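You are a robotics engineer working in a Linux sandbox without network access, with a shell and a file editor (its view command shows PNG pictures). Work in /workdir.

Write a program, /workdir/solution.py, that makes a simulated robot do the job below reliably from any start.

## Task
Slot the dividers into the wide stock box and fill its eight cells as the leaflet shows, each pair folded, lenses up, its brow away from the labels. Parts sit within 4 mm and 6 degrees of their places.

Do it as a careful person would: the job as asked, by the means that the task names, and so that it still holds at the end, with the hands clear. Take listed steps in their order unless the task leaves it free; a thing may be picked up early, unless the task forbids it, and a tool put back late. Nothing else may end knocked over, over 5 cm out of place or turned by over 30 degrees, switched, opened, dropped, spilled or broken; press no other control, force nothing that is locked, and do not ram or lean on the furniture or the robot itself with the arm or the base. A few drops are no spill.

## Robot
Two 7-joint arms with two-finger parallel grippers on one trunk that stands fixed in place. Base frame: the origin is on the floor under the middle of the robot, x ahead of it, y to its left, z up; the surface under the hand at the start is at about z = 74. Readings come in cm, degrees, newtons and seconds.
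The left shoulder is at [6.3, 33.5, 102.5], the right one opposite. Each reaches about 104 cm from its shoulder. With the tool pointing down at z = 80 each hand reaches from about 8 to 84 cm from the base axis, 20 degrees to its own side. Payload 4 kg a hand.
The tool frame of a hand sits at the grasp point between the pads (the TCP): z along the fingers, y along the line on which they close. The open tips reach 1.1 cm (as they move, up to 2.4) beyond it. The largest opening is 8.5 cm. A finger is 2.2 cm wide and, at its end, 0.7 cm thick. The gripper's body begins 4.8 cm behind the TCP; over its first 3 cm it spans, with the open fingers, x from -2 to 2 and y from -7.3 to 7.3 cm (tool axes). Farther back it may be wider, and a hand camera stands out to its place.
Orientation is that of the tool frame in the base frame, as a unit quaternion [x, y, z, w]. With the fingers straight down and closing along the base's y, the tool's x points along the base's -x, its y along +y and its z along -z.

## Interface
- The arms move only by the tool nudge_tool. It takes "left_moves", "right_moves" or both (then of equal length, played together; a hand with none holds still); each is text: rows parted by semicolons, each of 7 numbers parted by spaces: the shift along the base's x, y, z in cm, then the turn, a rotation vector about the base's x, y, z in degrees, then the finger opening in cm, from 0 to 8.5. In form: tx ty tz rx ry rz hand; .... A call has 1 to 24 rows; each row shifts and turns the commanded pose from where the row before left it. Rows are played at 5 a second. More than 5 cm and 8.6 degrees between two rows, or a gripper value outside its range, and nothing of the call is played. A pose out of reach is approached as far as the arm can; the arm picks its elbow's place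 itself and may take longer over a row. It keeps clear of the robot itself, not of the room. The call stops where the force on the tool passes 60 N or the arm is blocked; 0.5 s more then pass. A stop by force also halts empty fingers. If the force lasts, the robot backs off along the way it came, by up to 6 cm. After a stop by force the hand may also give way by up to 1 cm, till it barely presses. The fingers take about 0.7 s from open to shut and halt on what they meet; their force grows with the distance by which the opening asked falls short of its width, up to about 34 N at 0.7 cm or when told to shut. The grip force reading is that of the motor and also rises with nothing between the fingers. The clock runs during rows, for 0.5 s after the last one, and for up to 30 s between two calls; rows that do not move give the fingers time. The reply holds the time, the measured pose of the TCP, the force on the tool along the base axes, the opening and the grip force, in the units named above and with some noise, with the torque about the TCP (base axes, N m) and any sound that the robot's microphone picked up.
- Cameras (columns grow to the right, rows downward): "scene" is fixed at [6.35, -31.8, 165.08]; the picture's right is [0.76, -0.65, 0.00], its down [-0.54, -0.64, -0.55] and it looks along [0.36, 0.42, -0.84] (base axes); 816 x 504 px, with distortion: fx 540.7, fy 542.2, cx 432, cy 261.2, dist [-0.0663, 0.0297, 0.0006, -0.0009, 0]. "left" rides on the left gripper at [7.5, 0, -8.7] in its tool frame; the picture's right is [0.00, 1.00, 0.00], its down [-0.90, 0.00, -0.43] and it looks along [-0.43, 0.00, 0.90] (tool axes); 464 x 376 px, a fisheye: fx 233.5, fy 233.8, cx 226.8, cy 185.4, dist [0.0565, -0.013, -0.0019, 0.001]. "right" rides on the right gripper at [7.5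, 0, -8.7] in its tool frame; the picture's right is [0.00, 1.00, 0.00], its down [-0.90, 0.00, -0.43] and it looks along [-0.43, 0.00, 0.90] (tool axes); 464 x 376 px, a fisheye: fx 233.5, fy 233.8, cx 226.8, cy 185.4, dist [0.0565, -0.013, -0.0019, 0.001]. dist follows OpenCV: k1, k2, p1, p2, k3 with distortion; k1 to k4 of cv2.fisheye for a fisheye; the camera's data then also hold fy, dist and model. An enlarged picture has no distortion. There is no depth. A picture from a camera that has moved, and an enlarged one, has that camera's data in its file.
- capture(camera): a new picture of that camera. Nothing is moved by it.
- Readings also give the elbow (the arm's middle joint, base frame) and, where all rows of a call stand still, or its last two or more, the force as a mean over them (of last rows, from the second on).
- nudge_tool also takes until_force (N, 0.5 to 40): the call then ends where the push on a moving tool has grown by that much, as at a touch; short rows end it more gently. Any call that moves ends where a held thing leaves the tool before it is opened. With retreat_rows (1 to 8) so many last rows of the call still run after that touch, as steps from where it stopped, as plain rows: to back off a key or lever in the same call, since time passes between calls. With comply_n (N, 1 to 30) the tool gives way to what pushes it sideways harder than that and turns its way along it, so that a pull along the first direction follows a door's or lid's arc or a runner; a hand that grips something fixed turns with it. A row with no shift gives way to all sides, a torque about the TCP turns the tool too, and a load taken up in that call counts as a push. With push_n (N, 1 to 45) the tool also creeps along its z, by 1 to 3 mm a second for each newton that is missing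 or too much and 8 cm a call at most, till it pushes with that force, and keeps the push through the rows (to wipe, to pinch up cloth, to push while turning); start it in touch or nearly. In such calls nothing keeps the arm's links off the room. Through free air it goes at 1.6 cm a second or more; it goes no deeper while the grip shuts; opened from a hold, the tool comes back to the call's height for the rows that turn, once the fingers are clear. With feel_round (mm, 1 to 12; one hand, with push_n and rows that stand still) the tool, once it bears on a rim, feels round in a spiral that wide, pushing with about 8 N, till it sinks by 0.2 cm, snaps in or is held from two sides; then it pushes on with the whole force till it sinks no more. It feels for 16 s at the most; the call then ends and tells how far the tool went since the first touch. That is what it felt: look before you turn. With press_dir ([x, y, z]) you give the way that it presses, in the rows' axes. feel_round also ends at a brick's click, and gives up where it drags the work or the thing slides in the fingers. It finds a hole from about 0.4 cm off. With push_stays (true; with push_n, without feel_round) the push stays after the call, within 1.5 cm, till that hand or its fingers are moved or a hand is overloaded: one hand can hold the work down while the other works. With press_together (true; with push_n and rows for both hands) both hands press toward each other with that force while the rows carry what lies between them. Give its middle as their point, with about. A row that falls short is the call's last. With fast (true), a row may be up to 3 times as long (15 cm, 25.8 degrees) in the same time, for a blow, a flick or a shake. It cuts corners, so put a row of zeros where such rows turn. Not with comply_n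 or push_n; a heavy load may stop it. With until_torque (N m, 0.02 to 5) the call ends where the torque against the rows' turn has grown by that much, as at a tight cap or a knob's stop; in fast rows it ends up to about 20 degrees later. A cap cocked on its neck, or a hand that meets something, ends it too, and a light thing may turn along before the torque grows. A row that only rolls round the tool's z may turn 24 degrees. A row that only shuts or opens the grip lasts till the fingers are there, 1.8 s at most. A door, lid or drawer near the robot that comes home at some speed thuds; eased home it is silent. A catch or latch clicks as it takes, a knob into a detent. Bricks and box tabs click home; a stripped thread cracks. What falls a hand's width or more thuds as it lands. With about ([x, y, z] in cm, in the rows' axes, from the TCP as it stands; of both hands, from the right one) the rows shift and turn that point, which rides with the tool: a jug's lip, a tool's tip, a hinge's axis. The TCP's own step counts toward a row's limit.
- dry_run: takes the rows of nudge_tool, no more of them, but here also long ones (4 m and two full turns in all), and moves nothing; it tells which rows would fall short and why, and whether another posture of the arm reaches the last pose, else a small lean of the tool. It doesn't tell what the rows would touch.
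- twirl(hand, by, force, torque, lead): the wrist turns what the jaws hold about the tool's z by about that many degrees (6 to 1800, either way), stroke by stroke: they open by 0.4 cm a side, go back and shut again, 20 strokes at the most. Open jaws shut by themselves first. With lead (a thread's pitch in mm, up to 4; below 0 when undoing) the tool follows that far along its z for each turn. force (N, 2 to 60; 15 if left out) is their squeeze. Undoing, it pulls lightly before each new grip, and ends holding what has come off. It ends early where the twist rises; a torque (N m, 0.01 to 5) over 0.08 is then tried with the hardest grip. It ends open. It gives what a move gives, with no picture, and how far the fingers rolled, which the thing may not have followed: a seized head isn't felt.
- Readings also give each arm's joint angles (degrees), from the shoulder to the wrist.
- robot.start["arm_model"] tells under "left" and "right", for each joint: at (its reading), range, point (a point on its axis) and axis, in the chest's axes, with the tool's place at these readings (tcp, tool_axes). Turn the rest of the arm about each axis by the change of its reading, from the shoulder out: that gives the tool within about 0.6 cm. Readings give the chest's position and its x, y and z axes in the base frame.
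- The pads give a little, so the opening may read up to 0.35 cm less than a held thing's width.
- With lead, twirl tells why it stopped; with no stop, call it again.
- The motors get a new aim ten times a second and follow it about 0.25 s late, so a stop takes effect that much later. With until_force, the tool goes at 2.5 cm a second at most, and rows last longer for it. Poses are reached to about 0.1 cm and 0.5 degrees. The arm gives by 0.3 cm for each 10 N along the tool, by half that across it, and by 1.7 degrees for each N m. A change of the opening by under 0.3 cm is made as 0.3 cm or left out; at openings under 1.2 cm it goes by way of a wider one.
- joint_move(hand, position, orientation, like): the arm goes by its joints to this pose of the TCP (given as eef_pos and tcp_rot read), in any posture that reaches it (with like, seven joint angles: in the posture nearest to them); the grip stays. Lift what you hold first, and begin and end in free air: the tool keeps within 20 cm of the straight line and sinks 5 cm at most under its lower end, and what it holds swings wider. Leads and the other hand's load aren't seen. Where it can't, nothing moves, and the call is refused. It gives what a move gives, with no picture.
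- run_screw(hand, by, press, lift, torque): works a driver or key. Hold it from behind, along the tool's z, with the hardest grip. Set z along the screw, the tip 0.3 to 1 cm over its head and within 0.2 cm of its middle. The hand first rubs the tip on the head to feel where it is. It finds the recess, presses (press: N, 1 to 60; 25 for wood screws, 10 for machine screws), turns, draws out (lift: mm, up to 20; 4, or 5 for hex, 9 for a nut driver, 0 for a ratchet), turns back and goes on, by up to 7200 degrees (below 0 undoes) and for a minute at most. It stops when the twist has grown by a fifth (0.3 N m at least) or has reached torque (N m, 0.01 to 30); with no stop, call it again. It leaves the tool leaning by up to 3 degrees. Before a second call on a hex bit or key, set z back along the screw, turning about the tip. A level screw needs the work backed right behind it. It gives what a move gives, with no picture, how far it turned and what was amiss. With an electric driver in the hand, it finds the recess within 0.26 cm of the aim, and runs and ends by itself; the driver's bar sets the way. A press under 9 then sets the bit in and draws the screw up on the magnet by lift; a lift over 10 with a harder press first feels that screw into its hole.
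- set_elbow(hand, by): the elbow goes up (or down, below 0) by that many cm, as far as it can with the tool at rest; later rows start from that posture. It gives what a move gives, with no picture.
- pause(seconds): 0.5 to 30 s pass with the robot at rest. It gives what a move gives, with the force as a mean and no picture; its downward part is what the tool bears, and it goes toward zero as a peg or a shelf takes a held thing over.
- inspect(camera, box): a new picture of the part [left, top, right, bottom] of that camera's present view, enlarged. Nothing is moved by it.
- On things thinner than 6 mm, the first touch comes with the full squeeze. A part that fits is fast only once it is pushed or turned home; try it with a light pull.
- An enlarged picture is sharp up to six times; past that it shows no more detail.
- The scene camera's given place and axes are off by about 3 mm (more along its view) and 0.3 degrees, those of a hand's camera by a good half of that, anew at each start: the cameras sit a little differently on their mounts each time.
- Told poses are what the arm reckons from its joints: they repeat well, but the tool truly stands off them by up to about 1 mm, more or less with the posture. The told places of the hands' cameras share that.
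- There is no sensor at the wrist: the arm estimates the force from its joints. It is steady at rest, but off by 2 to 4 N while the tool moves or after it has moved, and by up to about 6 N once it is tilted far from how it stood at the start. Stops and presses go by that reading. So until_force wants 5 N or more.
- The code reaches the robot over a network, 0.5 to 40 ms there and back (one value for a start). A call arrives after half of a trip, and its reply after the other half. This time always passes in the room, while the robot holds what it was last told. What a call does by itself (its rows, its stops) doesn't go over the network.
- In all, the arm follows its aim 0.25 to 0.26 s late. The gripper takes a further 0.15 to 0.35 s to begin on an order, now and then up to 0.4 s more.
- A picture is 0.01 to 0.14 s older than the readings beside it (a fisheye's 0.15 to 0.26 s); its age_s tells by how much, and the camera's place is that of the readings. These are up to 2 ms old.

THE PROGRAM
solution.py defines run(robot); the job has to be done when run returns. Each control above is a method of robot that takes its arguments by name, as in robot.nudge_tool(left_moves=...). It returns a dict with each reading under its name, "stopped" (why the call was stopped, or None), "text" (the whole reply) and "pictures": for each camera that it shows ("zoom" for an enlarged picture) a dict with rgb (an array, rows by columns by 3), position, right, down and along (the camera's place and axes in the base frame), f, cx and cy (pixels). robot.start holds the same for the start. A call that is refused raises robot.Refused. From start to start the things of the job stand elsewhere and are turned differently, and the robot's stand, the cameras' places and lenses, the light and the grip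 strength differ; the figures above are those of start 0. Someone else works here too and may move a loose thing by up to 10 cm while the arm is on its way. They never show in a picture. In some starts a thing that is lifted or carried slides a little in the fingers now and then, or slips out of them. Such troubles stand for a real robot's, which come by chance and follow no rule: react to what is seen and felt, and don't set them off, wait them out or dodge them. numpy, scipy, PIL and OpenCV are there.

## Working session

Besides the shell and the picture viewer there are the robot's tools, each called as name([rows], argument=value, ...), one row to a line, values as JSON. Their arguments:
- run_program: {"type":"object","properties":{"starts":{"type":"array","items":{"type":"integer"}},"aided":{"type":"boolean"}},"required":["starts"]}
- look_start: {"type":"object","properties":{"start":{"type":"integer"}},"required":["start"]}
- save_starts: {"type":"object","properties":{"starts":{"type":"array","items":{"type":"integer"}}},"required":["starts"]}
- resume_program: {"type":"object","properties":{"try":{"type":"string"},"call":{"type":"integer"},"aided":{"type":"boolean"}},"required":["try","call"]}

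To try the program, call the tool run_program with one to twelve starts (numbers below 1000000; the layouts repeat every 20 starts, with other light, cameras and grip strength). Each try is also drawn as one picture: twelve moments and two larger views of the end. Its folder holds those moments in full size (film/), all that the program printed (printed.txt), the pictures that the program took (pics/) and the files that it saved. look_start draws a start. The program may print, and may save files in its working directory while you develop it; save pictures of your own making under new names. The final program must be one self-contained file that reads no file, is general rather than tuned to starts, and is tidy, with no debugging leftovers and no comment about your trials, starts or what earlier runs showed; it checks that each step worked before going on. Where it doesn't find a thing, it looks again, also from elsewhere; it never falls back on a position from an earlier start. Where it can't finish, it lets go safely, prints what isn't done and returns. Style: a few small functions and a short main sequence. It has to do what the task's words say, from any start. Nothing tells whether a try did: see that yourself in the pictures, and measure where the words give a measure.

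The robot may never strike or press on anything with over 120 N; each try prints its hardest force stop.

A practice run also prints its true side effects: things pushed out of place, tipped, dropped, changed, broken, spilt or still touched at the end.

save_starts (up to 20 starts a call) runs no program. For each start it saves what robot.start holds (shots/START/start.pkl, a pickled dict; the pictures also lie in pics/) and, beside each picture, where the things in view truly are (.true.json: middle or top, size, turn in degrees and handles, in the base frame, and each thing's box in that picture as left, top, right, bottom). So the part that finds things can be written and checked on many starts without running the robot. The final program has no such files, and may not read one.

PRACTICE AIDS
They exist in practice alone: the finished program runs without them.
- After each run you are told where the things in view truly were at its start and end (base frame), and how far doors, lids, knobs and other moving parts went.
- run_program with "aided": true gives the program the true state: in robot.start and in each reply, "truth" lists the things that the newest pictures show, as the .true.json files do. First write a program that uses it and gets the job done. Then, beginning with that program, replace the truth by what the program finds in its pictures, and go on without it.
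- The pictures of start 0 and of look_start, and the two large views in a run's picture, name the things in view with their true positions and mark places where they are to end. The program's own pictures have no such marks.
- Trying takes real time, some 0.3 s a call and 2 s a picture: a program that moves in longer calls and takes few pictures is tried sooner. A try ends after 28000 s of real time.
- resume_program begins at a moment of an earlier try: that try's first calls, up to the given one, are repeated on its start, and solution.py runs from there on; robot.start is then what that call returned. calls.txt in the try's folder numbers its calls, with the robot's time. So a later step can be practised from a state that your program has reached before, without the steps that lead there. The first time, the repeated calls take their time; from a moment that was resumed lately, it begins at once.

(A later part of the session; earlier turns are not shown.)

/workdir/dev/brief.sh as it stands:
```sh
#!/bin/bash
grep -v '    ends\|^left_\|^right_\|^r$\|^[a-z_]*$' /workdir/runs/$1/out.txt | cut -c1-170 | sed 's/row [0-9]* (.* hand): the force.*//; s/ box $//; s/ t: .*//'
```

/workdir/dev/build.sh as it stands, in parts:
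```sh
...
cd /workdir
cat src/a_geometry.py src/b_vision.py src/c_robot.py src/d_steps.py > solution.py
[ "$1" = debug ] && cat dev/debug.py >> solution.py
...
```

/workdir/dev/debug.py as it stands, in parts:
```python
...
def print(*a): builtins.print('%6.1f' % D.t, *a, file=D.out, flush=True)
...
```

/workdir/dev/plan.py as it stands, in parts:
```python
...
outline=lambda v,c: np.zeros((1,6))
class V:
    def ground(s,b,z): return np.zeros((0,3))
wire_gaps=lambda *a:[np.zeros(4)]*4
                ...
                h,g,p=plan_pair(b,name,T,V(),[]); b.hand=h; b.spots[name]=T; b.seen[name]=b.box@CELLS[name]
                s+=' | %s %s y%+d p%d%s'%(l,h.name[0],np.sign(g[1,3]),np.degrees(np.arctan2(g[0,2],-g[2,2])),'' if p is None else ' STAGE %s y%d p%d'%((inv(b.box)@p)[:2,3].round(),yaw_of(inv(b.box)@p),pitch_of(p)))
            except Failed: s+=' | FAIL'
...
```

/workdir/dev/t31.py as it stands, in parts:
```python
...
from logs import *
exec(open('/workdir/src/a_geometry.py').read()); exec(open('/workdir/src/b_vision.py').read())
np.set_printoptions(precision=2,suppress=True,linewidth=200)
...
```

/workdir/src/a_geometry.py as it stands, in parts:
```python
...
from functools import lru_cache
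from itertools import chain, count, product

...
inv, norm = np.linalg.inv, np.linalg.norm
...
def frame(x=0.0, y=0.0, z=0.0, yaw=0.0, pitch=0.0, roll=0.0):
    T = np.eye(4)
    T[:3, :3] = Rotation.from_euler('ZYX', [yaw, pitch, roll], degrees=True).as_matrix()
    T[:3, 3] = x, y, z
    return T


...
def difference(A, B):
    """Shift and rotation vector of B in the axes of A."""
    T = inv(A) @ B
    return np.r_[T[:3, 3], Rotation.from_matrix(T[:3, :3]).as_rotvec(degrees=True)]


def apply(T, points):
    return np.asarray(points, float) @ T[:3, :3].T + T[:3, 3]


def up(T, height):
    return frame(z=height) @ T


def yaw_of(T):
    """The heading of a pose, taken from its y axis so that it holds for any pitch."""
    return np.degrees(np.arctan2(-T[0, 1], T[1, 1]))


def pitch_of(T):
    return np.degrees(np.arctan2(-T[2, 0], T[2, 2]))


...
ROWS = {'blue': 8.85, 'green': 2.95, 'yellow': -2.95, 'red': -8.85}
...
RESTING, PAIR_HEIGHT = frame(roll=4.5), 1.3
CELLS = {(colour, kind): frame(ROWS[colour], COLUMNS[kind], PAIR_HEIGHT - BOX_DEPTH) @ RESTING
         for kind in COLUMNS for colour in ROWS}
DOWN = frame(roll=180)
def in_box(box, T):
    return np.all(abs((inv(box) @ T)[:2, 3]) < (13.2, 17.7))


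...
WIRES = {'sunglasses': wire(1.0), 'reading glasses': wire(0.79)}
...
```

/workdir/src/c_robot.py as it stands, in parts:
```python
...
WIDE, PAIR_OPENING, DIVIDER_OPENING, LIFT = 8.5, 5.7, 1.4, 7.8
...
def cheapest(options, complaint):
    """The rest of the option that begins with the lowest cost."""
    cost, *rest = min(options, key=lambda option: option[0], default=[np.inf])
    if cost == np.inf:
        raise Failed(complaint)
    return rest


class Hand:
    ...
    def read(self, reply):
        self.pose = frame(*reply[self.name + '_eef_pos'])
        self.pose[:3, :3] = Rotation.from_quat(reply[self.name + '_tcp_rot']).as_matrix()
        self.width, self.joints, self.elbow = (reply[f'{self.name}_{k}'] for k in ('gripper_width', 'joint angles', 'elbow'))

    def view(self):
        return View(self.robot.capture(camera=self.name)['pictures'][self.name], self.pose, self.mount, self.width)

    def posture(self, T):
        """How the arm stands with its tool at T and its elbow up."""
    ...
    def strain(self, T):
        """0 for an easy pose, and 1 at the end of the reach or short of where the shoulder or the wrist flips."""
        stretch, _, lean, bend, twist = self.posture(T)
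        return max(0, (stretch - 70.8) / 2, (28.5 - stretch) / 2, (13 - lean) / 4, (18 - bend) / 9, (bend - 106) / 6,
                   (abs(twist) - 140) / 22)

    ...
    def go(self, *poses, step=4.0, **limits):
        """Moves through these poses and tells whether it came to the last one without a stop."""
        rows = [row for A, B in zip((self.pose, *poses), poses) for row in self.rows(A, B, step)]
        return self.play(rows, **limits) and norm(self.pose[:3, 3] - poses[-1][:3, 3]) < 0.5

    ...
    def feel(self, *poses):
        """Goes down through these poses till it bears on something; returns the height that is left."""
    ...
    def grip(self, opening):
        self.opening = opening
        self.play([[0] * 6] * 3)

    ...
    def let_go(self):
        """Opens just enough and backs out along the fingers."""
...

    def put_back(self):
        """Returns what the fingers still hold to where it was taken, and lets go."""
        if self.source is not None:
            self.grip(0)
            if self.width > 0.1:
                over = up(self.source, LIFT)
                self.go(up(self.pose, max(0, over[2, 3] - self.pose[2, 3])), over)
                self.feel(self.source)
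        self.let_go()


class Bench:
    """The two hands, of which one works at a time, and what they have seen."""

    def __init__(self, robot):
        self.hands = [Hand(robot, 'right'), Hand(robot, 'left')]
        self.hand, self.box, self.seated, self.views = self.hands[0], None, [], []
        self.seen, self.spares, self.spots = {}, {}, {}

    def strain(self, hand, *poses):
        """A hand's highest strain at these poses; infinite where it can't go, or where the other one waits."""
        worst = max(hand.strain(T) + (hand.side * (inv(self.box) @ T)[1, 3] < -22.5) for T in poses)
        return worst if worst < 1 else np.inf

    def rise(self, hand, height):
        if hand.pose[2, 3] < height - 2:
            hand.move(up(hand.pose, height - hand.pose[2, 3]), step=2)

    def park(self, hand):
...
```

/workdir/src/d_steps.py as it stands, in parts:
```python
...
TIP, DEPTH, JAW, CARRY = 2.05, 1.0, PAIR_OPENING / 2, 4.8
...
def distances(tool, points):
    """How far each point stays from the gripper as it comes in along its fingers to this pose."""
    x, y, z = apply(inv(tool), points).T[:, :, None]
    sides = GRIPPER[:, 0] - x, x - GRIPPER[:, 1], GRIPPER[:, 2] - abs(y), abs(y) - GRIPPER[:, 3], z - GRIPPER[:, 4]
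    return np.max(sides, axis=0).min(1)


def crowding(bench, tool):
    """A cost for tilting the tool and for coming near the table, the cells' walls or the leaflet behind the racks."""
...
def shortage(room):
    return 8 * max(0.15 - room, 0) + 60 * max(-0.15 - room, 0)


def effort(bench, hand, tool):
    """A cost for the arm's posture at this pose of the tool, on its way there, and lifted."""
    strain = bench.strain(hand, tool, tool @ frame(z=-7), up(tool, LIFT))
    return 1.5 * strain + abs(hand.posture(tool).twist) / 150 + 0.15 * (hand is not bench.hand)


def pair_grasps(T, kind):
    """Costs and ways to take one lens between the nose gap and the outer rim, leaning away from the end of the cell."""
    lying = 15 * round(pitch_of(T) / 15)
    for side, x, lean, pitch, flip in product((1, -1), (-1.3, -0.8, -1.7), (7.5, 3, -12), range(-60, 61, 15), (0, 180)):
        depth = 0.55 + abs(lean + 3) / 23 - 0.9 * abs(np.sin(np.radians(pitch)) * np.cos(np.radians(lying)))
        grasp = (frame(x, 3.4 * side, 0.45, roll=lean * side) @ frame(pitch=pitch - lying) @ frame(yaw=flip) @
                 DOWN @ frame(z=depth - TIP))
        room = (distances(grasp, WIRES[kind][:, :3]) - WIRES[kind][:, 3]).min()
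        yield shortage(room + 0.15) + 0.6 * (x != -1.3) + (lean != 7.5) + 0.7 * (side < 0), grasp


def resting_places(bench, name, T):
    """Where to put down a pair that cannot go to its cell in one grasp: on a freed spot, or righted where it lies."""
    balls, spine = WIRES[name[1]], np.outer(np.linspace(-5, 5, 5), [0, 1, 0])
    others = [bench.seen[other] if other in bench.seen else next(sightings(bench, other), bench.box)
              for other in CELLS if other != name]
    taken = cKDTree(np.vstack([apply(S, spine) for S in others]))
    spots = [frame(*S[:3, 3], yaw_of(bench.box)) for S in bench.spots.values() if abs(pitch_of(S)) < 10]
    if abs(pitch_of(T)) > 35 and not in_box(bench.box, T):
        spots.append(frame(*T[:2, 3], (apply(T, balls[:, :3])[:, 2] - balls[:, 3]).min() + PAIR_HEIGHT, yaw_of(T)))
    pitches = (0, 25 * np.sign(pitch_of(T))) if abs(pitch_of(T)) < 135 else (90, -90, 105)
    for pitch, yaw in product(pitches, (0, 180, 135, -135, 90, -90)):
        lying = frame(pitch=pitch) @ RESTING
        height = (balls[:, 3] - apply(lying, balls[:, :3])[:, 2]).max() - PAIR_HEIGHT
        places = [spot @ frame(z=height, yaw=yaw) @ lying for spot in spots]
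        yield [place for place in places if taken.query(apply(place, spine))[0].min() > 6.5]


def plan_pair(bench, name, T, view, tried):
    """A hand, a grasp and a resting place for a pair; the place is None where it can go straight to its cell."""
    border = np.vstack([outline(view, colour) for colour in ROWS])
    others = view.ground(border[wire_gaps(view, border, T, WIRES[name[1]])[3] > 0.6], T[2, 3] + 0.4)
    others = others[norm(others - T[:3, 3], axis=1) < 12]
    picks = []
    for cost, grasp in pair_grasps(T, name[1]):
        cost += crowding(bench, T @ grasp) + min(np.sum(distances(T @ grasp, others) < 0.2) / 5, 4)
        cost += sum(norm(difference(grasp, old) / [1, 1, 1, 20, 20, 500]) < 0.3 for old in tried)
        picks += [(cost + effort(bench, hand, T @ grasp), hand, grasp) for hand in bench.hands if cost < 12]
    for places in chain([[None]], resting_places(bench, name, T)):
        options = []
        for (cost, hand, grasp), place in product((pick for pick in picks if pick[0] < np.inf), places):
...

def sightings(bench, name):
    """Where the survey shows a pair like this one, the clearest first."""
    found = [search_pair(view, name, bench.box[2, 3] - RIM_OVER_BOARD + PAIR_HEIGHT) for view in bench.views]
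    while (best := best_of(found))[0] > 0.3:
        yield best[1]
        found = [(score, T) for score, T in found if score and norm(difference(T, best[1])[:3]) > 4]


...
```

View /workdir/runs/018_start57/film.png

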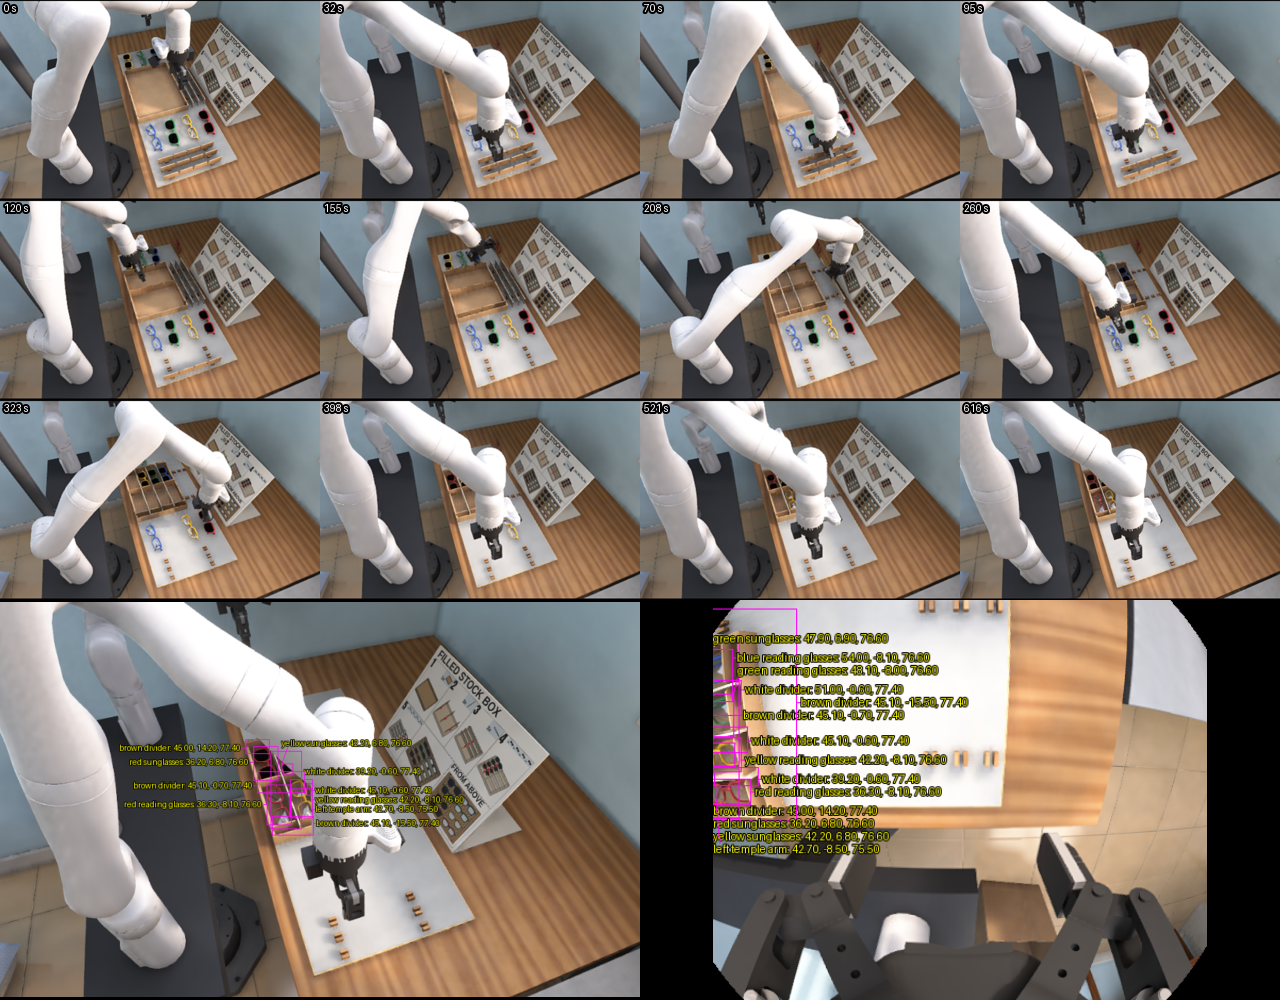

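```bash
cd /workdir; python - <<'E'
p='src/c_robot.py'; s=open(p).read()
a=s.index('    def strain(self, hand'); b=s.index('    def rise(self')
s=s[:a]+'''    def strain(self, hand, *poses):
        """A hand's highest strain at these poses; infinite out of reach, off the table or where the other one waits."""
        worst = 0
        for T in poses:
            tip, arm = hand.side * apply(inv(self.box) @ T, [[0, 0, 0], [0, 0, -45]])[:, 1]
            worst = max(worst, hand.strain(T), tip < -22.5, (arm - 46) / 5)
        return worst if worst < 1 else np.inf

'''+s[b:]
a=s.index('    def put_back(self'); b=s.index('class Bench')
s=s[:a]+'''    def put_back(self):
        """Returns what the fingers still hold to where it was taken, or else sets it down where it is, and lets go."""
        if self.source is not None:
            self.grip(0)
            if self.width > 0.1:
                over = up(self.source, LIFT)
                back = self.go(up(self.pose, max(0, over[2, 3] - self.pose[2, 3])), over)
                self.feel(self.source if back else up(self.pose, self.source[2, 3] - self.pose[2, 3]))
        self.let_go()


'''+s[b:]
open(p,'w').write(s)
p='src/d_steps.py'; s=open(p).read()
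a=s.index('def pair_grasps('); b=s.index('def sightings(')
s=s[:a]+'''def pair_grasps(T, kind):
    """Costs and ways to take one lens between the nose gap and the outer rim, leaning away from the end of the cell."""
    lying = 15 * round(pitch_of(T) / 15)
    for side, x, lean, pitch, flip in product((1, -1), (0, 0.5, -0.4), (7.5, 3, -12), range(-60, 61, 15), (0, 180)):
        depth = 0.55 + abs(lean + 3) / 23 - 0.9 * abs(np.sin(np.radians(pitch)) * np.cos(np.radians(lying)))
        lens = frame(x - 1.3 + 0.6 * np.sin(np.radians(lying)), 3.4 * side, 0.45, roll=lean * side)
        grasp = lens @ frame(pitch=pitch - lying) @ frame(yaw=flip) @ DOWN @ frame(z=depth - TIP)
        room = (distances(grasp, WIRES[kind][:, :3]) - WIRES[kind][:, 3]).min()
        yield shortage(room + 0.15) + 0.6 * (x != 0) + (lean != 7.5) + 0.7 * (side < 0), grasp


def resting_places(bench, name, T):
    """Costs and places for a pair that cannot go to its cell in one grasp: on a freed spot, or righted in place."""
    balls, spine = WIRES[name[1]], np.outer(np.linspace(-5, 5, 5), [0, 1, 0])
    others = [bench.seen[other] if other in bench.seen else next(sightings(bench, other), bench.box)
              for other in CELLS if other != name]
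    taken = cKDTree(np.vstack([apply(S, spine) for S in others]))
    spots = [frame(*S[:3, 3], yaw_of(bench.box)) for S in bench.spots.values() if abs(pitch_of(S)) < 10]
    if abs(pitch_of(T)) > 35 and not in_box(bench.box, T):
        spots.append(frame(*T[:2, 3], (apply(T, balls[:, :3])[:, 2] - balls[:, 3]).min() + PAIR_HEIGHT, yaw_of(T)))
    pitches = (0, 25 * np.sign(pitch_of(T))) if abs(pitch_of(T)) < 135 else (90, -90, 105)
    for spot, pitch, yaw in product(spots, pitches, range(-135, 181, 45)):
        lying = frame(pitch=pitch) @ RESTING
        place = spot @ frame(z=(balls[:, 3] - apply(lying, balls[:, :3])[:, 2]).max() - PAIR_HEIGHT, yaw=yaw) @ lying
        if taken.query(apply(place, spine))[0].min() > 6.5:
            yield 0.5 * (pitch != 0) + abs(yaw) / 180 + norm(difference(T, place)[:3]) / 50, place


def plan_pair(bench, name, T, view, tried):
    """A hand, a grasp and a resting place for a pair; the place is None where it can go straight to its cell."""
    border = np.vstack([outline(view, colour) for colour in ROWS])
    others = view.ground(border[wire_gaps(view, border, T, WIRES[name[1]])[3] > 0.6], T[2, 3] + 0.4)
    others = others[norm(others - T[:3, 3], axis=1) < 12]
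    picks = []
    for cost, grasp in pair_grasps(T, name[1]):
        cost += crowding(bench, T @ grasp) + min(np.sum(distances(T @ grasp, others) < 0.2) / 5, 4)
        cost += sum(norm(difference(grasp, old) / [1, 1, 1, 20, 20, 500]) < 0.3 for old in tried)
        picks += [(cost + effort(bench, hand, T @ grasp), hand, grasp) for hand in bench.hands if cost < 12]
    picks = sorted((pick for pick in picks if pick[0] < np.inf), key=lambda pick: pick[0])

    def options(picks, places):
        for (cost, hand, grasp), (extra, place) in product(picks, places):
            tool = (bench.box @ CELLS[name] if place is None else place) @ grasp
            if (cost := cost + effort(bench, hand, tool)) < np.inf and (crowded := crowding(bench, tool)) < 4:
                yield cost + extra + crowded, hand, grasp, place
    return cheapest(list(options(picks, [(0, None)])) or options(picks[:40], resting_places(bench, name, T)),
                    'no hand can take it where it lies')


'''+s[b:]
open(p,'w').write(s)
p='src/a_geometry.py'; s=open(p).read()
s=s.replace('import chain, count, product','import count, product'); open(p,'w').write(s)
s=open('dev/plan.py').read()
s=s.replace("yaw_of(inv(b.box)@p),pitch_of(p)))","yaw_of(inv(b.box)@p),pitch_of(p))+str(np.round(h.posture(p@g)))+str((p@g)[:3,2].round(2)))")
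open('dev/plan.py','w').write(s)
E
time python dev/plan.py lp 11 17 15 4
```

```text
11 box [55. 14.] 0
  calib ['r+0', 'r+0', 'l+0', 'l+0'] survey l+0 l+0 l+0 l+0 l+0 l+0 r+0 r+0 r+0 r+0 cells l+0 l+0 l+0 l+0 l+0 l+0 l+0 l+0
  | l+0 l+0 l y+1 p0 | r+0 r+0 r y+1 p15 | l+0 l+0 l y+1 p0 | r+0 r+0 r y+1 p0 | r+0 r+0 r y+1 p0 | l+0 l+0 l y+1 p0 | r+0 r+0 r y+1 p0 | l+0 l+0 l y+1 p0 STAGE [ 9. 27.] y0 p0[ 59.  14.  53.  54. -14.][ 0.   -0.13 -0.99]
17 box [46. -1.] 0
  calib ['r+0', 'r+0', 'l+0', 'l+0'] survey l+0 l+0 l+0 l+0 l+0 l+0 r-15 r+0 r+0 r+0 cells r+0 r+0 r+0 r+0 r+0 r+0 r+0 r+0
  | l+0 l+0 l y+1 p0 | r+0 r+0 r y+1 p0 | l-15 l+0 l y+1 p0 | r+0 r+0 r y+1 p0 | r-15 r+0 r y+1 p0 | l+0 l+0 l y+1 p0 | r+0 r+0 r y+1 p0 | l+0 l+0 l y+1 p60 STAGE [26. 33.] y69 p25[ 57. -19.  57.  51.  94.][ 0.24  0.53 -0.82]
15 box [50. -7.] 12
  calib ['r+0', 'r+0', 'l+0', 'l+0'] survey l+0 l-15 l+0 l+0 l+0 l+0 r+0 r+0 r+0 r+0 cells r+0 r+0 r+0 r+0 r+0 r+0 r+0 r+0
  | l+0 l+0 l y+1 p0 | r+0 r+0 r y+1 p0 | l+0 l+0 l y+1 p0 | r+0 r+0 r y+1 p0 | r+0 r+0 r y+1 p0 | l+0 l+0 l y+1 p0 | r+0 r+0 r y+1 p0 | l+0 l+0 l y+1 p0
4 box [45. -2.] 12
  calib ['r+0', 'r+0', 'l+0', 'l+0'] survey l-15 l-30 l+0 l+0 l+0 l+0 r+0 r+0 r+0 r+0 cells r+0 r+0 r+0 r+0 r+0 r+0 r+0 r+0
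  | l+0 l+0 l y+1 p0 | r+0 r+0 r y+1 p0 | l+0r l+0 l y+1 p0 | r+0 r+0 r y+1 p0 | r+0 r+0 r y+1 p0 | l+0 l+0 l y+1 p0 | r+0 r+0 r y+1 p0 | l+0 l+0 l y+1 p0
real	0m10.286s
user	0m10.402s
sys	0m0.060s
```

```bash
cd /workdir; python - <<'E'
p='src/d_steps.py'; s=open(p).read()
a=s.index('    spots = [frame(*S'); b=s.index('def plan_pair(')
s=s[:a]+'''    spots = [(frame(*S[:3, 3], yaw_of(bench.box) + yaw), abs(yaw) / 180)
             for S in bench.spots.values() if abs(pitch_of(S)) < 10 for yaw in range(-135, 181, 45)]
    if abs(pitch_of(T)) > 35 and not in_box(bench.box, T):
        ground = (apply(T, balls[:, :3])[:, 2] - balls[:, 3]).min()
        spots += [(frame(*T[:2, 3], ground + PAIR_HEIGHT, yaw_of(T) + yaw), 1) for yaw in (0, 180)]
    pitches = (0, 25 * np.sign(pitch_of(T))) if abs(pitch_of(T)) < 135 else (90, -90, 105)
    for (spot, cost), pitch in product(spots, pitches):
        lying = frame(pitch=pitch) @ RESTING
        place = up(spot @ lying, (balls[:, 3] - apply(lying, balls[:, :3])[:, 2]).max() - PAIR_HEIGHT)
        if taken.query(apply(place, spine))[0].min() > 6.5:
            yield cost + 0.5 * (pitch != 0) + norm(difference(T, place)[:3]) / 50, place


'''+s[b:]
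open(p,'w').write(s)
E
python dev/plan.py p 17; python - <<'E'
# final placing errors from the aided logs: measured offset minus its error
import re, numpy as np, glob
rows={}
for f in sorted(glob.glob('/workdir/runs/018_*/out.txt')):
    cur=None; last={}; held={}
    for l in open(f):
        m=re.search(r'== (\w+ (sunglasses|reading glasses))',l)
        if m: cur=m[1]
        m=re.search(r'held score \S+ \[(.*?)\] w (\S+) err \[(.*?)\]',l)
        if m: held[cur]=[float(x) for x in m[3].split()][:2]+[float(x) for x in m[1].split()][:2]
        m=re.search(r'to cell \[(.*?)\] err \[(.*?)\](.*)',l)
        if m: last.setdefault(cur,[]).append([float(x) for x in m[1].split()][:2]+[float(x) for x in m[2].split()][:2])
    print(f.split('/')[-2],' '.join('%s%s(%.2f,%.2f)'%(k[0],k.split()[1][0],*v[-1][:2]) for k,v in last.items()))
    for k,v in last.items(): rows.setdefault(k.split()[1],[]).append(v[-1]+held[k])
for k,r in rows.items(): print(k,'measured xy, err xy, held err xy, held shift',np.mean(r,0).round(2),np.std(r,0).round(2))
E
```

```text
17 box [46. -1.] 0
  | l+0 l+0 l y+1 p0 | r+0 r+0 r y+1 p0 | l-15 l+0 l y+1 p0 | r+0 r+0 r y+1 p0 | r-15 r+0 r y+1 p0 | l+0 l+0 l y+1 p0 | r+0 r+0 r y+1 p0 | l+0 l+0 l y+1 p60 STAGE [ 8. 27.] y88 p25[ 55. -30.  54.  69. 115.][-0.1   0.58 -0.81]
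018_start40 bs(0.03,-0.26) gs(-0.02,-0.10) ys(-0.03,-0.23) rs(0.07,-0.12) br(0.08,0.07) gr(-0.05,-0.10) yr(-0.14,0.09) rr(-0.04,0.00)
018_start42 bs(0.10,-0.10) gs(-0.21,0.01) ys(-0.23,-0.19) rs(-0.07,-0.05) br(0.15,-0.12) gr(-0.19,-0.04) yr(-0.09,0.01) rr(0.04,-0.13)
018_start44 bs(-0.06,-0.10) gs(-0.00,-0.07) ys(-0.27,-0.15) rs(-0.10,-0.08) br(0.05,0.05) gr(-0.09,-0.08) yr(-0.04,0.08) rr(0.17,-0.13)
018_start51 bs(0.09,-0.14) gs(0.00,-0.25) ys(-0.08,-0.07) rs(-0.15,0.34) br(0.08,-0.06) gr(-0.04,-0.11) yr(0.03,0.01) rr(-0.00,0.01)
018_start57 bs(-0.17,-0.12) gs(-0.16,0.08) ys(-0.01,-0.01) rs(-0.12,0.11) br(-0.02,-0.03) gr(0.06,0.08) yr(-0.03,-0.02) rr(-0.05,0.13)
018_start58 bs(-0.07,-0.07) gs(0.12,-0.11) ys(-0.24,-0.06) rs(-0.15,0.23) br(0.02,-0.07) gr(0.04,-0.10) yr(-0.08,0.01) rr(0.17,0.09)
sunglasses measured xy, err xy, held err xy, held shift [-0.07 -0.06 -0.05  0.02  0.04  0.02 -0.04  0.01] [0.11 0.14 0.07 0.05 0.09 0.05 0.07 0.03]
reading measured xy, err xy, held err xy, held shift [ 0.   -0.02 -0.05  0.01 -0.02  0.   -0.06 -0.01] [0.09 0.08 0.06 0.08 0.08 0.05 0.06 0.04]
```

```bash
cd /workdir; grep -h 'stop call' runs/01[3-8]*/out.txt | sed 's/.* w [0-9.]* //; s/row [0-9]* (.* hand): //' | cut -c1-45 | sort | uniq -c | sort -rn | head; grep -H 'stop call' runs/01[0-8]*/out.txt | grep -v 'force on\|blocked' | grep 'row' | cut -c1-200 | head -20
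```

```text
    326 the arm was blocked (upper arm
    159 the force on the tool changed
    127 the force on the tool changed 
     56 the force on the tool change
     40 stopped in the force on the tool changed by a
      8 the arm was blocked (forearm o
      7 the held thing left the tool; 
      6 the held thing left the tool;
      6 the arm was blocked; the comma
      6 the arm was blocked (upper ar
runs/014_start11/out.txt: 198.8     stop call 145 left [54.81, 16.9, 87.24] F [0.9, -0.1, 1.5] w 0.0 stopped in row 5 (left hand): the held thing left the tool; the commanded p
runs/016_start20/out.txt: 327.7     stop call 213 left [52.74, 43.25, 81.71] F [-2.4, 1.3, -0.7] w 0.61 row 3 (left hand): the held thing left the tool; 
runs/016_start21/out.txt: 524.9     stop call 359 left [42.98, 27.39, 79.23] F [-2.7, -1.1, 5.7] w 0.0 row 3 (left hand): the held thing left the tool; 
runs/016_start21/out.txt:1644.9     stop call 1254 left [51.89, 8.26, 80.06] F [-2.8, -3.3, 5.2] w 1.85 row 3 (left hand): the held thing left the tool; 
runs/016_start24/out.txt: 375.1     stop call 259 right [49.65, -26.79, 79.22] F [-1.6, -1.1, 4.8] w 0.0 row 3 (right hand): the held thing left the tool;
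runs/016_start24/out.txt: 541.0     stop call 373 right [55.29, -27.52, 85.66] F [0.5, -3.4, 0.0] w 3.0 row 24 (right hand): the held thing left the tool
runs/016_start24/out.txt:1505.2     stop call 1027 left [71.29, 34.88, 77.37] F [0.3, 0.6, 0.2] w 0.0 row 3 (left hand): the held thing left the tool; 
runs/016_start24/out.txt:2007.4     stop call 1389 left [76.85, 31.83, 82.3] F [0.0, 1.3, 0.4] w 0.27 row 3 (left hand): the held thing left the tool; 
runs/016_start31/out.txt: 300.3     stop call 194 left [64.39, 44.05, 82.19] F [1.1, -0.7, 0.7] w 3.52 row 2 (left hand): the held thing left the tool; 
runs/016_start31/out.txt: 391.2     stop call 254 left [55.73, -8.17, 79.89] F [0.8, 0.2, 9.7] w 1.47 row 3 (left hand): the held thing left the tool; 
runs/016_start31/out.txt: 707.8     stop call 478 right [44.35, 24.13, 79.78] F [-0.9, 0.9, 2.8] w 2.75 row 5 (right hand): the held thing left the tool;
runs/016_start31/out.txt: 768.2     stop call 518 right [71.93, -9.99, 78.58] F [-1.7, -0.4, 0.1] w 0.55 row 1 (right hand): the held thing left the tool;
runs/016_start31/out.txt: 787.0     stop call 530 right [77.78, -13.89, 78.67] F [-0.3, -1.0, 2.0] w 0.0 row 1 (right hand): the held thing left the tool;
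runs/016_start31/out.txt: 988.1     stop call 665 right [57.74, -14.95, 84.48] F [-2.8, -1.3, 0.0] w 1.65 row 9 (right hand): the held thing left the tool;
runs/017_start37/out.txt:  69.2     stop call 43 right [47.79, -39.7, 87.21] F [-0.3, -1.0, -1.0] w 0.0 row 5 (right hand): the held thing left the tool;
```

```bash
cd /workdir; dev/brief.sh 017_start37 | awk '/== brown divider left/{f=1} /== brown divider middle/{f=0} f' | cut -c1-170; dev/brief.sh 014_start11 | awk '$1>185 && $1<230' | cut -c1-170; grep -h 'left the tool' runs/016_start20/out.txt runs/016_start24/out.txt runs/016_start31/out.txt -B3 -A3 | grep -v '^left_\|^right_' | cut -c1-150 | head -50; grep -l 'did not go down' runs/01[3-8]*/out.txt
```

```text
  53.3 == brown divider left call 35
  53.3   plan right yaw 0 grasp [-0.21 0.00 0.39]
  62.8   divider at [2.61 -38.45 0.70] yaw 0.0 pitch -0.0 from rough [0.51 0.05 -0.00] err [-0.02 -0.02 0.10] true top 79.1 tilt 0
  69.2     stop call 43 right [47.79, -39.7, 87.21] F [-0.3, -1.0, -1.0] w 0.0 row 5 (right hand): the held thing left the tool;
  69.2 left brown divider: the right hand was stopped on its way
  74.7   plan right yaw 0 grasp [-0.21 0.00 0.39]
  79.3   divider at [2.41 -38.42 0.70] yaw -0.1 pitch -0.0 from rough [0.03 -0.08 -0.01] err [-0.06 0.06 0.11] true top 79.1 tilt 0
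  96.9   plan right yaw 0 grasp [-0.62 0.00 0.32]
 105.2   divider at [0.30 14.88 1.33] yaw -0.0 pitch -0.1 from rough [-0.00 0.29 0.22] err [-0.16 0.05 -0.12] true top 79.5 tilt 0
 187.1 near white divider: it does not stand where it was
 187.1   plan left yaw 180 grasp [-2.82 0.00 0.32]
 190.0   divider at [17.11 2.62 0.45] yaw -90.1 pitch -0.0 from rough [-2.69 -0.06 -0.15] err [2.52 -0.04 0.23] true top 79.1 tilt 0 box [-0.07 -0.38 0.04 0.27]
 198.8     stop call 145 left [54.81, 16.9, 87.24] F [0.9, -0.1, 1.5] w 0.0 stopped in row 5 (left hand): the held thing left the tool; the commanded p
 198.8 near white divider: the left hand was stopped on its way
 201.6   plan left yaw 180 grasp [-2.82 0.00 0.32]
 205.5 near white divider: it does not stand where it was
 205.5   plan left yaw 180 grasp [-3.21 0.00 0.18]
 206.8     box support 0.85 locate_divider 52
 213.8   divider at [20.21 0.45 0.43] yaw -90.3 pitch -0.1 from rough [-1.12 -0.20 -0.19] err [0.86 -0.00 0.26] true top 79.1 tilt 0 box [-0.11 0.08 0.02 0.39]
 227.3     stop call 173 left [50.16, 17.17, 81.42] F [-0.8, 1.5, 0.3] w 0.27 stopped in 
 317.9   plan left grasp [-1.33 -3.49 0.16] axis [0.87 0.15 0.48] flip False place ('[9.33 25.22 -0.52]', 90)
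 322.9   confirm 0.66 [-0.08 0.09 -0.05 -1.46 0.48 -0.06] err [0.08 -0.09 0.62 -179.83] tilt 172/5
 324.7   confirm 0.64 [-0.01 0.12 -0.08 1.50 5.58 -0.34] err [0.07 -0.21 0.69 -179.61] tilt 175/5
 327.7     stop call 213 left [52.74, 43.25, 81.71] F [-2.4, 1.3, -0.7] w 0.61 row 3 (left hand): the held thing left the tool; 
 327.7 blue sunglasses: the left hand was stopped on its way
 336.6   located score 0.89 to cell [0.73 17.44 -1.21 173.28 -31.43 21.99] err [-0.19 0.20 0.47 179.75] tilt 166/5 box 
 336.6   plan left grasp [-1.19 -3.44 0.26] axis [-0.50 0.17 0.85] flip False place ('[9.58 24.93 -0.72]', -90)
--
 368.9   plan right grasp [-1.30 3.37 0.67] axis [0.00 0.13 -0.99] flip False place None
 371.2   confirm 0.92 [0.01 -0.06 0.02 -0.05 6.69 -0.06] err [0.02 -0.01 0.11 -0.78] tilt 5/5
 373.3   confirm 0.92 [-0.04 0.06 -0.06 -0.09 1.52 -0.00] err [-0.02 0.04 0.05 -0.79] tilt 5/5
 375.1     stop call 259 right [49.65, -26.79, 79.22] F [-1.6, -1.1, 4.8] w 0.0 row 3 (right hand): the held thing left the tool;
 375.1 green sunglasses: the fingers did not close on it
 380.8   located score 0.90 to cell [-0.62 -32.46 2.26 0.33 -5.80 2.96] err [-0.02 -0.06 0.02 0.05] tilt 8/5 box 
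 380.8   plan right grasp [-1.24 3.37 0.67] axis [-0.26 0.13 -0.96] flip False place None
--
 530.9   confirm 0.77 [-0.26 0.05 -0.08 -0.98 3.41 -1.57] err [-0.07 -0.06 0.99 -178.36] tilt 174/5
 532.8     feel left 0.31 w 5.75
 532.8   confirm 0.70 [0.01 -0.01 -0.01 -0.81 1.73 0.72] err [-0.06 -0.05 1.01 -179.08] tilt 175/5
 541.0     stop call 373 right [55.29, -27.52, 85.66] F [0.5, -3.4, 0.0] w 3.0 row 24 (right hand): the held thing left the tool
 541.0 red sunglasses: the right hand was stopped on its way
 551.3   located score 0.83 to cell [15.26 -37.76 3.34 -56.34 167.13 -17.24] err [-0.09 0.29 0.71 178.97] tilt 172/5 box 
 551.3   plan right grasp [-1.93 -3.51 0.08] axis [0.50 0.25 0.83] flip True place ('[6.42 -30.45 -0.47]', 90)
--
1494.2   plan left grasp [-0.80 3.40 0.45] axis [0.00 0.13 -0.99] flip True place None
1501.7   confirm 0.86 [-0.22 -0.07 -0.07 0.45 0.82 0.38] err [-0.16 0.27 0.08 0.27] tilt 5/5
1503.5   confirm 0.87 [0.03 0.01 -0.11 0.48 0.54 0.25] err [-0.13 0.25 -0.03 0.52] tilt 5/5
1505.2     stop call 1027 left [71.29, 34.88, 77.37] F [0.3, 0.6, 0.2] w 0.0 row 3 (left hand): the held thing left the tool; 
1505.2 red reading glasses: the fingers did not close on it
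1516.2   located score 0.80 to cell [49.75 31.15 -2.66 -27.79 68.44 27.28] err [-0.29 0.24 0.95 0.12] tilt 70/66 box 
1516.2   plan left grasp [-1.30 3.40 0.45] axis [0.97 0.03 -0.26] flip False place ('[2.21 -24.52 -1.76]', 25)
--
1997.5   plan left grasp [-0.80 3.40 0.45] axis [0.97 0.03 -0.26] flip False place ('[2.17 -24.61 -1.77]', 25)
2002.2   confirm 0.78 [0.57 -0.04 0.09 0.68 -1.32 2.45] err [-0.04 0.28 0.72 0.17] tilt 70/66
2004.2   confirm 0.78 [0.20 -0.07 -0.01 0.46 1.71 0.51] err [0.05 0.29 0.53 -0.10] tilt 71/66
2007.4     stop call 1389 left [76.85, 31.83, 82.3] F [0.0, 1.3, 0.4] w 0.27 row 3 (left hand): the held thing left the tool; 
2007.4 red reading glasses: the left hand was stopped on its way
2014.8   located score 0.83 to cell [50.22 32.29 -3.51 -41.34 64.46 49.52] err [-0.06 0.17 0.19 -0.24] tilt 70/66 box 
2014.8   plan left grasp [-1.70 3.40 0.45] axis [0.97 0.03 -0.26] flip False place ('[2.17 -24.61 -1.77]', 25)
--
 293.1   plan left grasp [-1.38 3.39 0.53] axis [0.71 0.09 -0.70] flip False place ('[8.86 27.29 -2.37]', 0)
 296.0   confirm 0.92 [0.18 -0.10 -0.03 1.25 0.84 4.21] err [0.06 0.01 0.02 0.60] tilt 64/60
 297.9   confirm 0.90 [-0.02 0.02 -0.02 0.41 -0.23 -0.02] err [0.04 0.02 0.03 0.22] tilt 64/60
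 300.3     stop call 194 left [64.39, 44.05, 82.19] F [1.1, -0.7, 0.7] w 3.52 row 2 (left hand): the held thing left the tool; 
 300.3 blue sunglasses: the left hand was stopped on its way
 308.2   located score 0.86 to cell [1.55 21.35 -1.38 -29.60 61.48 34.59] err [-0.05 0.15 0.14 -0.68] tilt 64/60 box 
 308.2   plan left grasp [-1.30 3.40 0.45] axis [0.87 0.07 -0.50] flip False place ('[10.40 28.84 -2.22]', 0)
--
 378.6   plan left grasp [-1.30 3.37 0.67] axis [0.00 0.13 -0.99] flip False place None
 387.3   confirm 0.92 [0.05 -0.11 0.07 -0.12 5.14 -0.06] err [0.01 0.06 0.12 -0.01] tilt 6/5
runs/014_start0/out.txt
runs/014_start17/out.txt
runs/015_start20/out.txt
runs/015_start22/out.txt
runs/015_start31/out.txt
runs/015_start37/out.txt
runs/016_start20/out.txt
runs/016_start21/out.txt
runs/016_start22/out.txt
runs/016_start31/out.txt
runs/016_start37/out.txt
runs/017_start38/out.txt
```

```bash
cd /workdir; ls; wc -l src/*.py; cat dev/build.sh; cat src/a_geometry.py
```

```text
dev
pics
runs
shots
solution.py
src
start0
  125 src/a_geometry.py
  325 src/b_vision.py
  244 src/c_robot.py
  333 src/d_steps.py
 1027 total
#!/bin/bash
cd /workdir
cat src/a_geometry.py src/b_vision.py src/c_robot.py src/d_steps.py > solution.py
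[ "$1" = debug ] && cat dev/debug.py >> solution.py
python -m pyflakes solution.py 2>/dev/null; python -c "import ast;ast.parse(open('/workdir/solution.py').read())"; wc -l solution.py
"""Slots the dividers into the wide stock box and fills its eight cells as the leaflet shows.

Lengths are in cm and angles in degrees; a pose is a 4 x 4 matrix in the base frame.
"""
from collections import namedtuple
from contextlib import suppress
from functools import lru_cache
from itertools import count, product

import cv2
import numpy as np
from scipy import ndimage
from scipy.optimize import least_squares
from scipy.spatial import cKDTree
from scipy.spatial.transform import Rotation

inv, norm = np.linalg.inv, np.linalg.norm


class Failed(Exception):
    """A step did not work out."""


# ---------------------------------------------------------------- geometry

def frame(x=0.0, y=0.0, z=0.0, yaw=0.0, pitch=0.0, roll=0.0):
    T = np.eye(4)
    T[:3, :3] = Rotation.from_euler('ZYX', [yaw, pitch, roll], degrees=True).as_matrix()
    T[:3, 3] = x, y, z
    return T


def offset(v):
    """The pose given by a shift and a rotation vector."""
    T = frame(*v[:3])
    T[:3, :3] = Rotation.from_rotvec(v[3:], degrees=True).as_matrix()
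    return T


def difference(A, B):
    """Shift and rotation vector of B in the axes of A."""
    T = inv(A) @ B
    return np.r_[T[:3, 3], Rotation.from_matrix(T[:3, :3]).as_rotvec(degrees=True)]


def apply(T, points):
    return np.asarray(points, float) @ T[:3, :3].T + T[:3, 3]


def up(T, height):
    return frame(z=height) @ T


def yaw_of(T):
    """The heading of a pose, taken from its y axis so that it holds for any pitch."""
    return np.degrees(np.arctan2(-T[0, 1], T[1, 1]))


def pitch_of(T):
    return np.degrees(np.arctan2(-T[2, 0], T[2, 2]))


def unit(v):
    return v / (norm(v, axis=-1, keepdims=True) + 1e-12)


# ---------------------------------------------------------------- the kit
# The box's frame lies in the middle of its rim: x away from the labels, which face the robot, y to the left.
# A divider's frame lies in the middle of its top edge, x along it.
# A pair's frame has x toward the brow and z out of the lenses.

TABLE, RIM_OVER_TABLE, RIM_OVER_BOARD, BOX_DEPTH = 74.0, 4.4, 3.5, 3.1
DIVIDER_HEIGHT, DIVIDER_LENGTH = 4.2, {'brown': 23.9, 'white': 32.9}
SEATS = {**{('brown', place): frame(0, y, 1.1) for place, y in (('left', 14.9), ('middle', 0), ('right', -14.9))},
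         **{('white', place): frame(x, 0, 1.1, 90) for place, x in (('near', -5.9), ('middle', 0), ('far', 5.9))}}
ROWS = {'blue': 8.85, 'green': 2.95, 'yellow': -2.95, 'red': -8.85}
COLUMNS = {'sunglasses': 7.45, 'reading glasses': -7.45}
RESTING, PAIR_HEIGHT = frame(roll=4.5), 1.3
CELLS = {(colour, kind): frame(ROWS[colour], COLUMNS[kind], PAIR_HEIGHT - BOX_DEPTH) @ RESTING
         for kind in COLUMNS for colour in ROWS}
DOWN = frame(roll=180)


def in_box(box, T):
    return np.all(abs((inv(box) @ T)[:2, 3]) < (13.2, 17.7))


def stripe(start, end, width, normal=(0, 0, 1)):
    """Pieces of a thin face (or of an edge, at width 0): rows of middle, half span, direction across and width."""
    start, span = np.array(start, float), np.subtract(end, start)
    n = max(1, round(norm(span)))
    return np.array([[*start + span * (i + 0.5) / n, *span * 0.4 / n, *unit(np.cross(span, normal)), width]
                     for i in range(n)])


def wire(scale):
    """A folded pair as a chain of balls: rows of x, y, z, radius and whether it belongs to the front."""
    scale = np.array([scale, 1, 1, 1])
    rim = [(1.35, 5.87, .32, .27), (.05, 5.89, .32, .17), (-1.24, 5.53, .31, .16), (-1.9, 4.77, .36, .16),
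           (-2.08, 3.37, .46, .16), (-1.89, 1.92, .55, .16), (-1.16, 1.21, .57, .16), (0, .92, .57, .17),
           (1.28, .96, .64, .28), (1.98, 1.76, .6, .31), (2.1, 3.5, .52, .31), (1.97, 5, .36, .32)]
    front = [[(1.42, 6.77, -.12, .26), *rim, rim[0]], [(.66, .85, .57, .19), (1.02, 0, .67, .28)]]
    temples = [[(1.48, 6.59, -.46, .23), (1.38, .57, -.56, .19), (.8, -2.66, -.61, .16), (-1.3, -5.6, -.61, .17)],
               [(1.53, -6.53, -.52, .24), (1.41, -.45, -1.05, .17), (.8, 2.56, -1.44, .14), (-1.34, 5.53, -1.65, .2)]]
    lines = [line * scale * [1, side, 1, 1] for line in front for side in (1, -1)]
    lines += [np.r_[line[:2] * scale, line[2:]] for line in temples]
    return np.array([[*ball, i < 4] for i, line in enumerate(lines) for a, b in zip(line, line[1:])
                     for ball in np.linspace(a, b, round(norm(b - a) / 0.12), endpoint=False)])


WIRES = {'sunglasses': wire(1.0), 'reading glasses': wire(0.79)}
LENSES = np.array([[x, y * side, 0.4] for x, y, side in product((-0.7, 0, 0.7), (2.4, 3.4, 4.4), (1, -1))])
RIM = np.vstack([stripe([x, -16, 0], [x, 16, 0], 0.7) for x in (-12, 12)] +
                [stripe([-11, y, 0], [11, y, 0], 0.3) for y in (-16.72, 16.72)])
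TOPS = {seat: stripe(*apply(T, np.outer([-0.45, 0.45], [DIVIDER_LENGTH[seat[0]], 0, 0])), 0.3)
        for seat, T in SEATS.items()}
PADS = np.vstack([stripe(np.multiply(a, [1, s, 1]), np.multiply(b, [1, s, 1]), 0, n) for s in (1, -1) for a, b, n in (
    ([0.96, 4.45, 1.1], [0.96, 4.6, 1.1], (0, 0, 1)), ([0.96, 4.6, 1.1], [0.96, 4.75, 1.1], (0, 0, 1)),
    ([-0.8, 4.23, 1.1], [0.7, 4.23, 1.1], (0, 0, 1)), ([-1.08, 4.25, -1.0], [-1.08, 4.23, 0.7], (1, 0, 0)))])


WALLS = np.vstack([np.linspace((x, -16.7, top - z), (x, 16.7, top - z), 90) for z in (0.15, 1.4, 2.6)
                   for x, top in ((-12, 0), (-11.8, 0), (-5.9, 1.1), (0, 1.1), (5.9, 1.1), (11.8, 0), (12, 0))] +
                  [np.linspace((-12, y, top - z), (12, y, top - z), 70) for z in (0.15, 1.4, 2.6)
                   for y, top in ((-16.7, 0), (-14.9, 1.1), (0, 1.1), (14.9, 1.1), (16.7, 0))])
```

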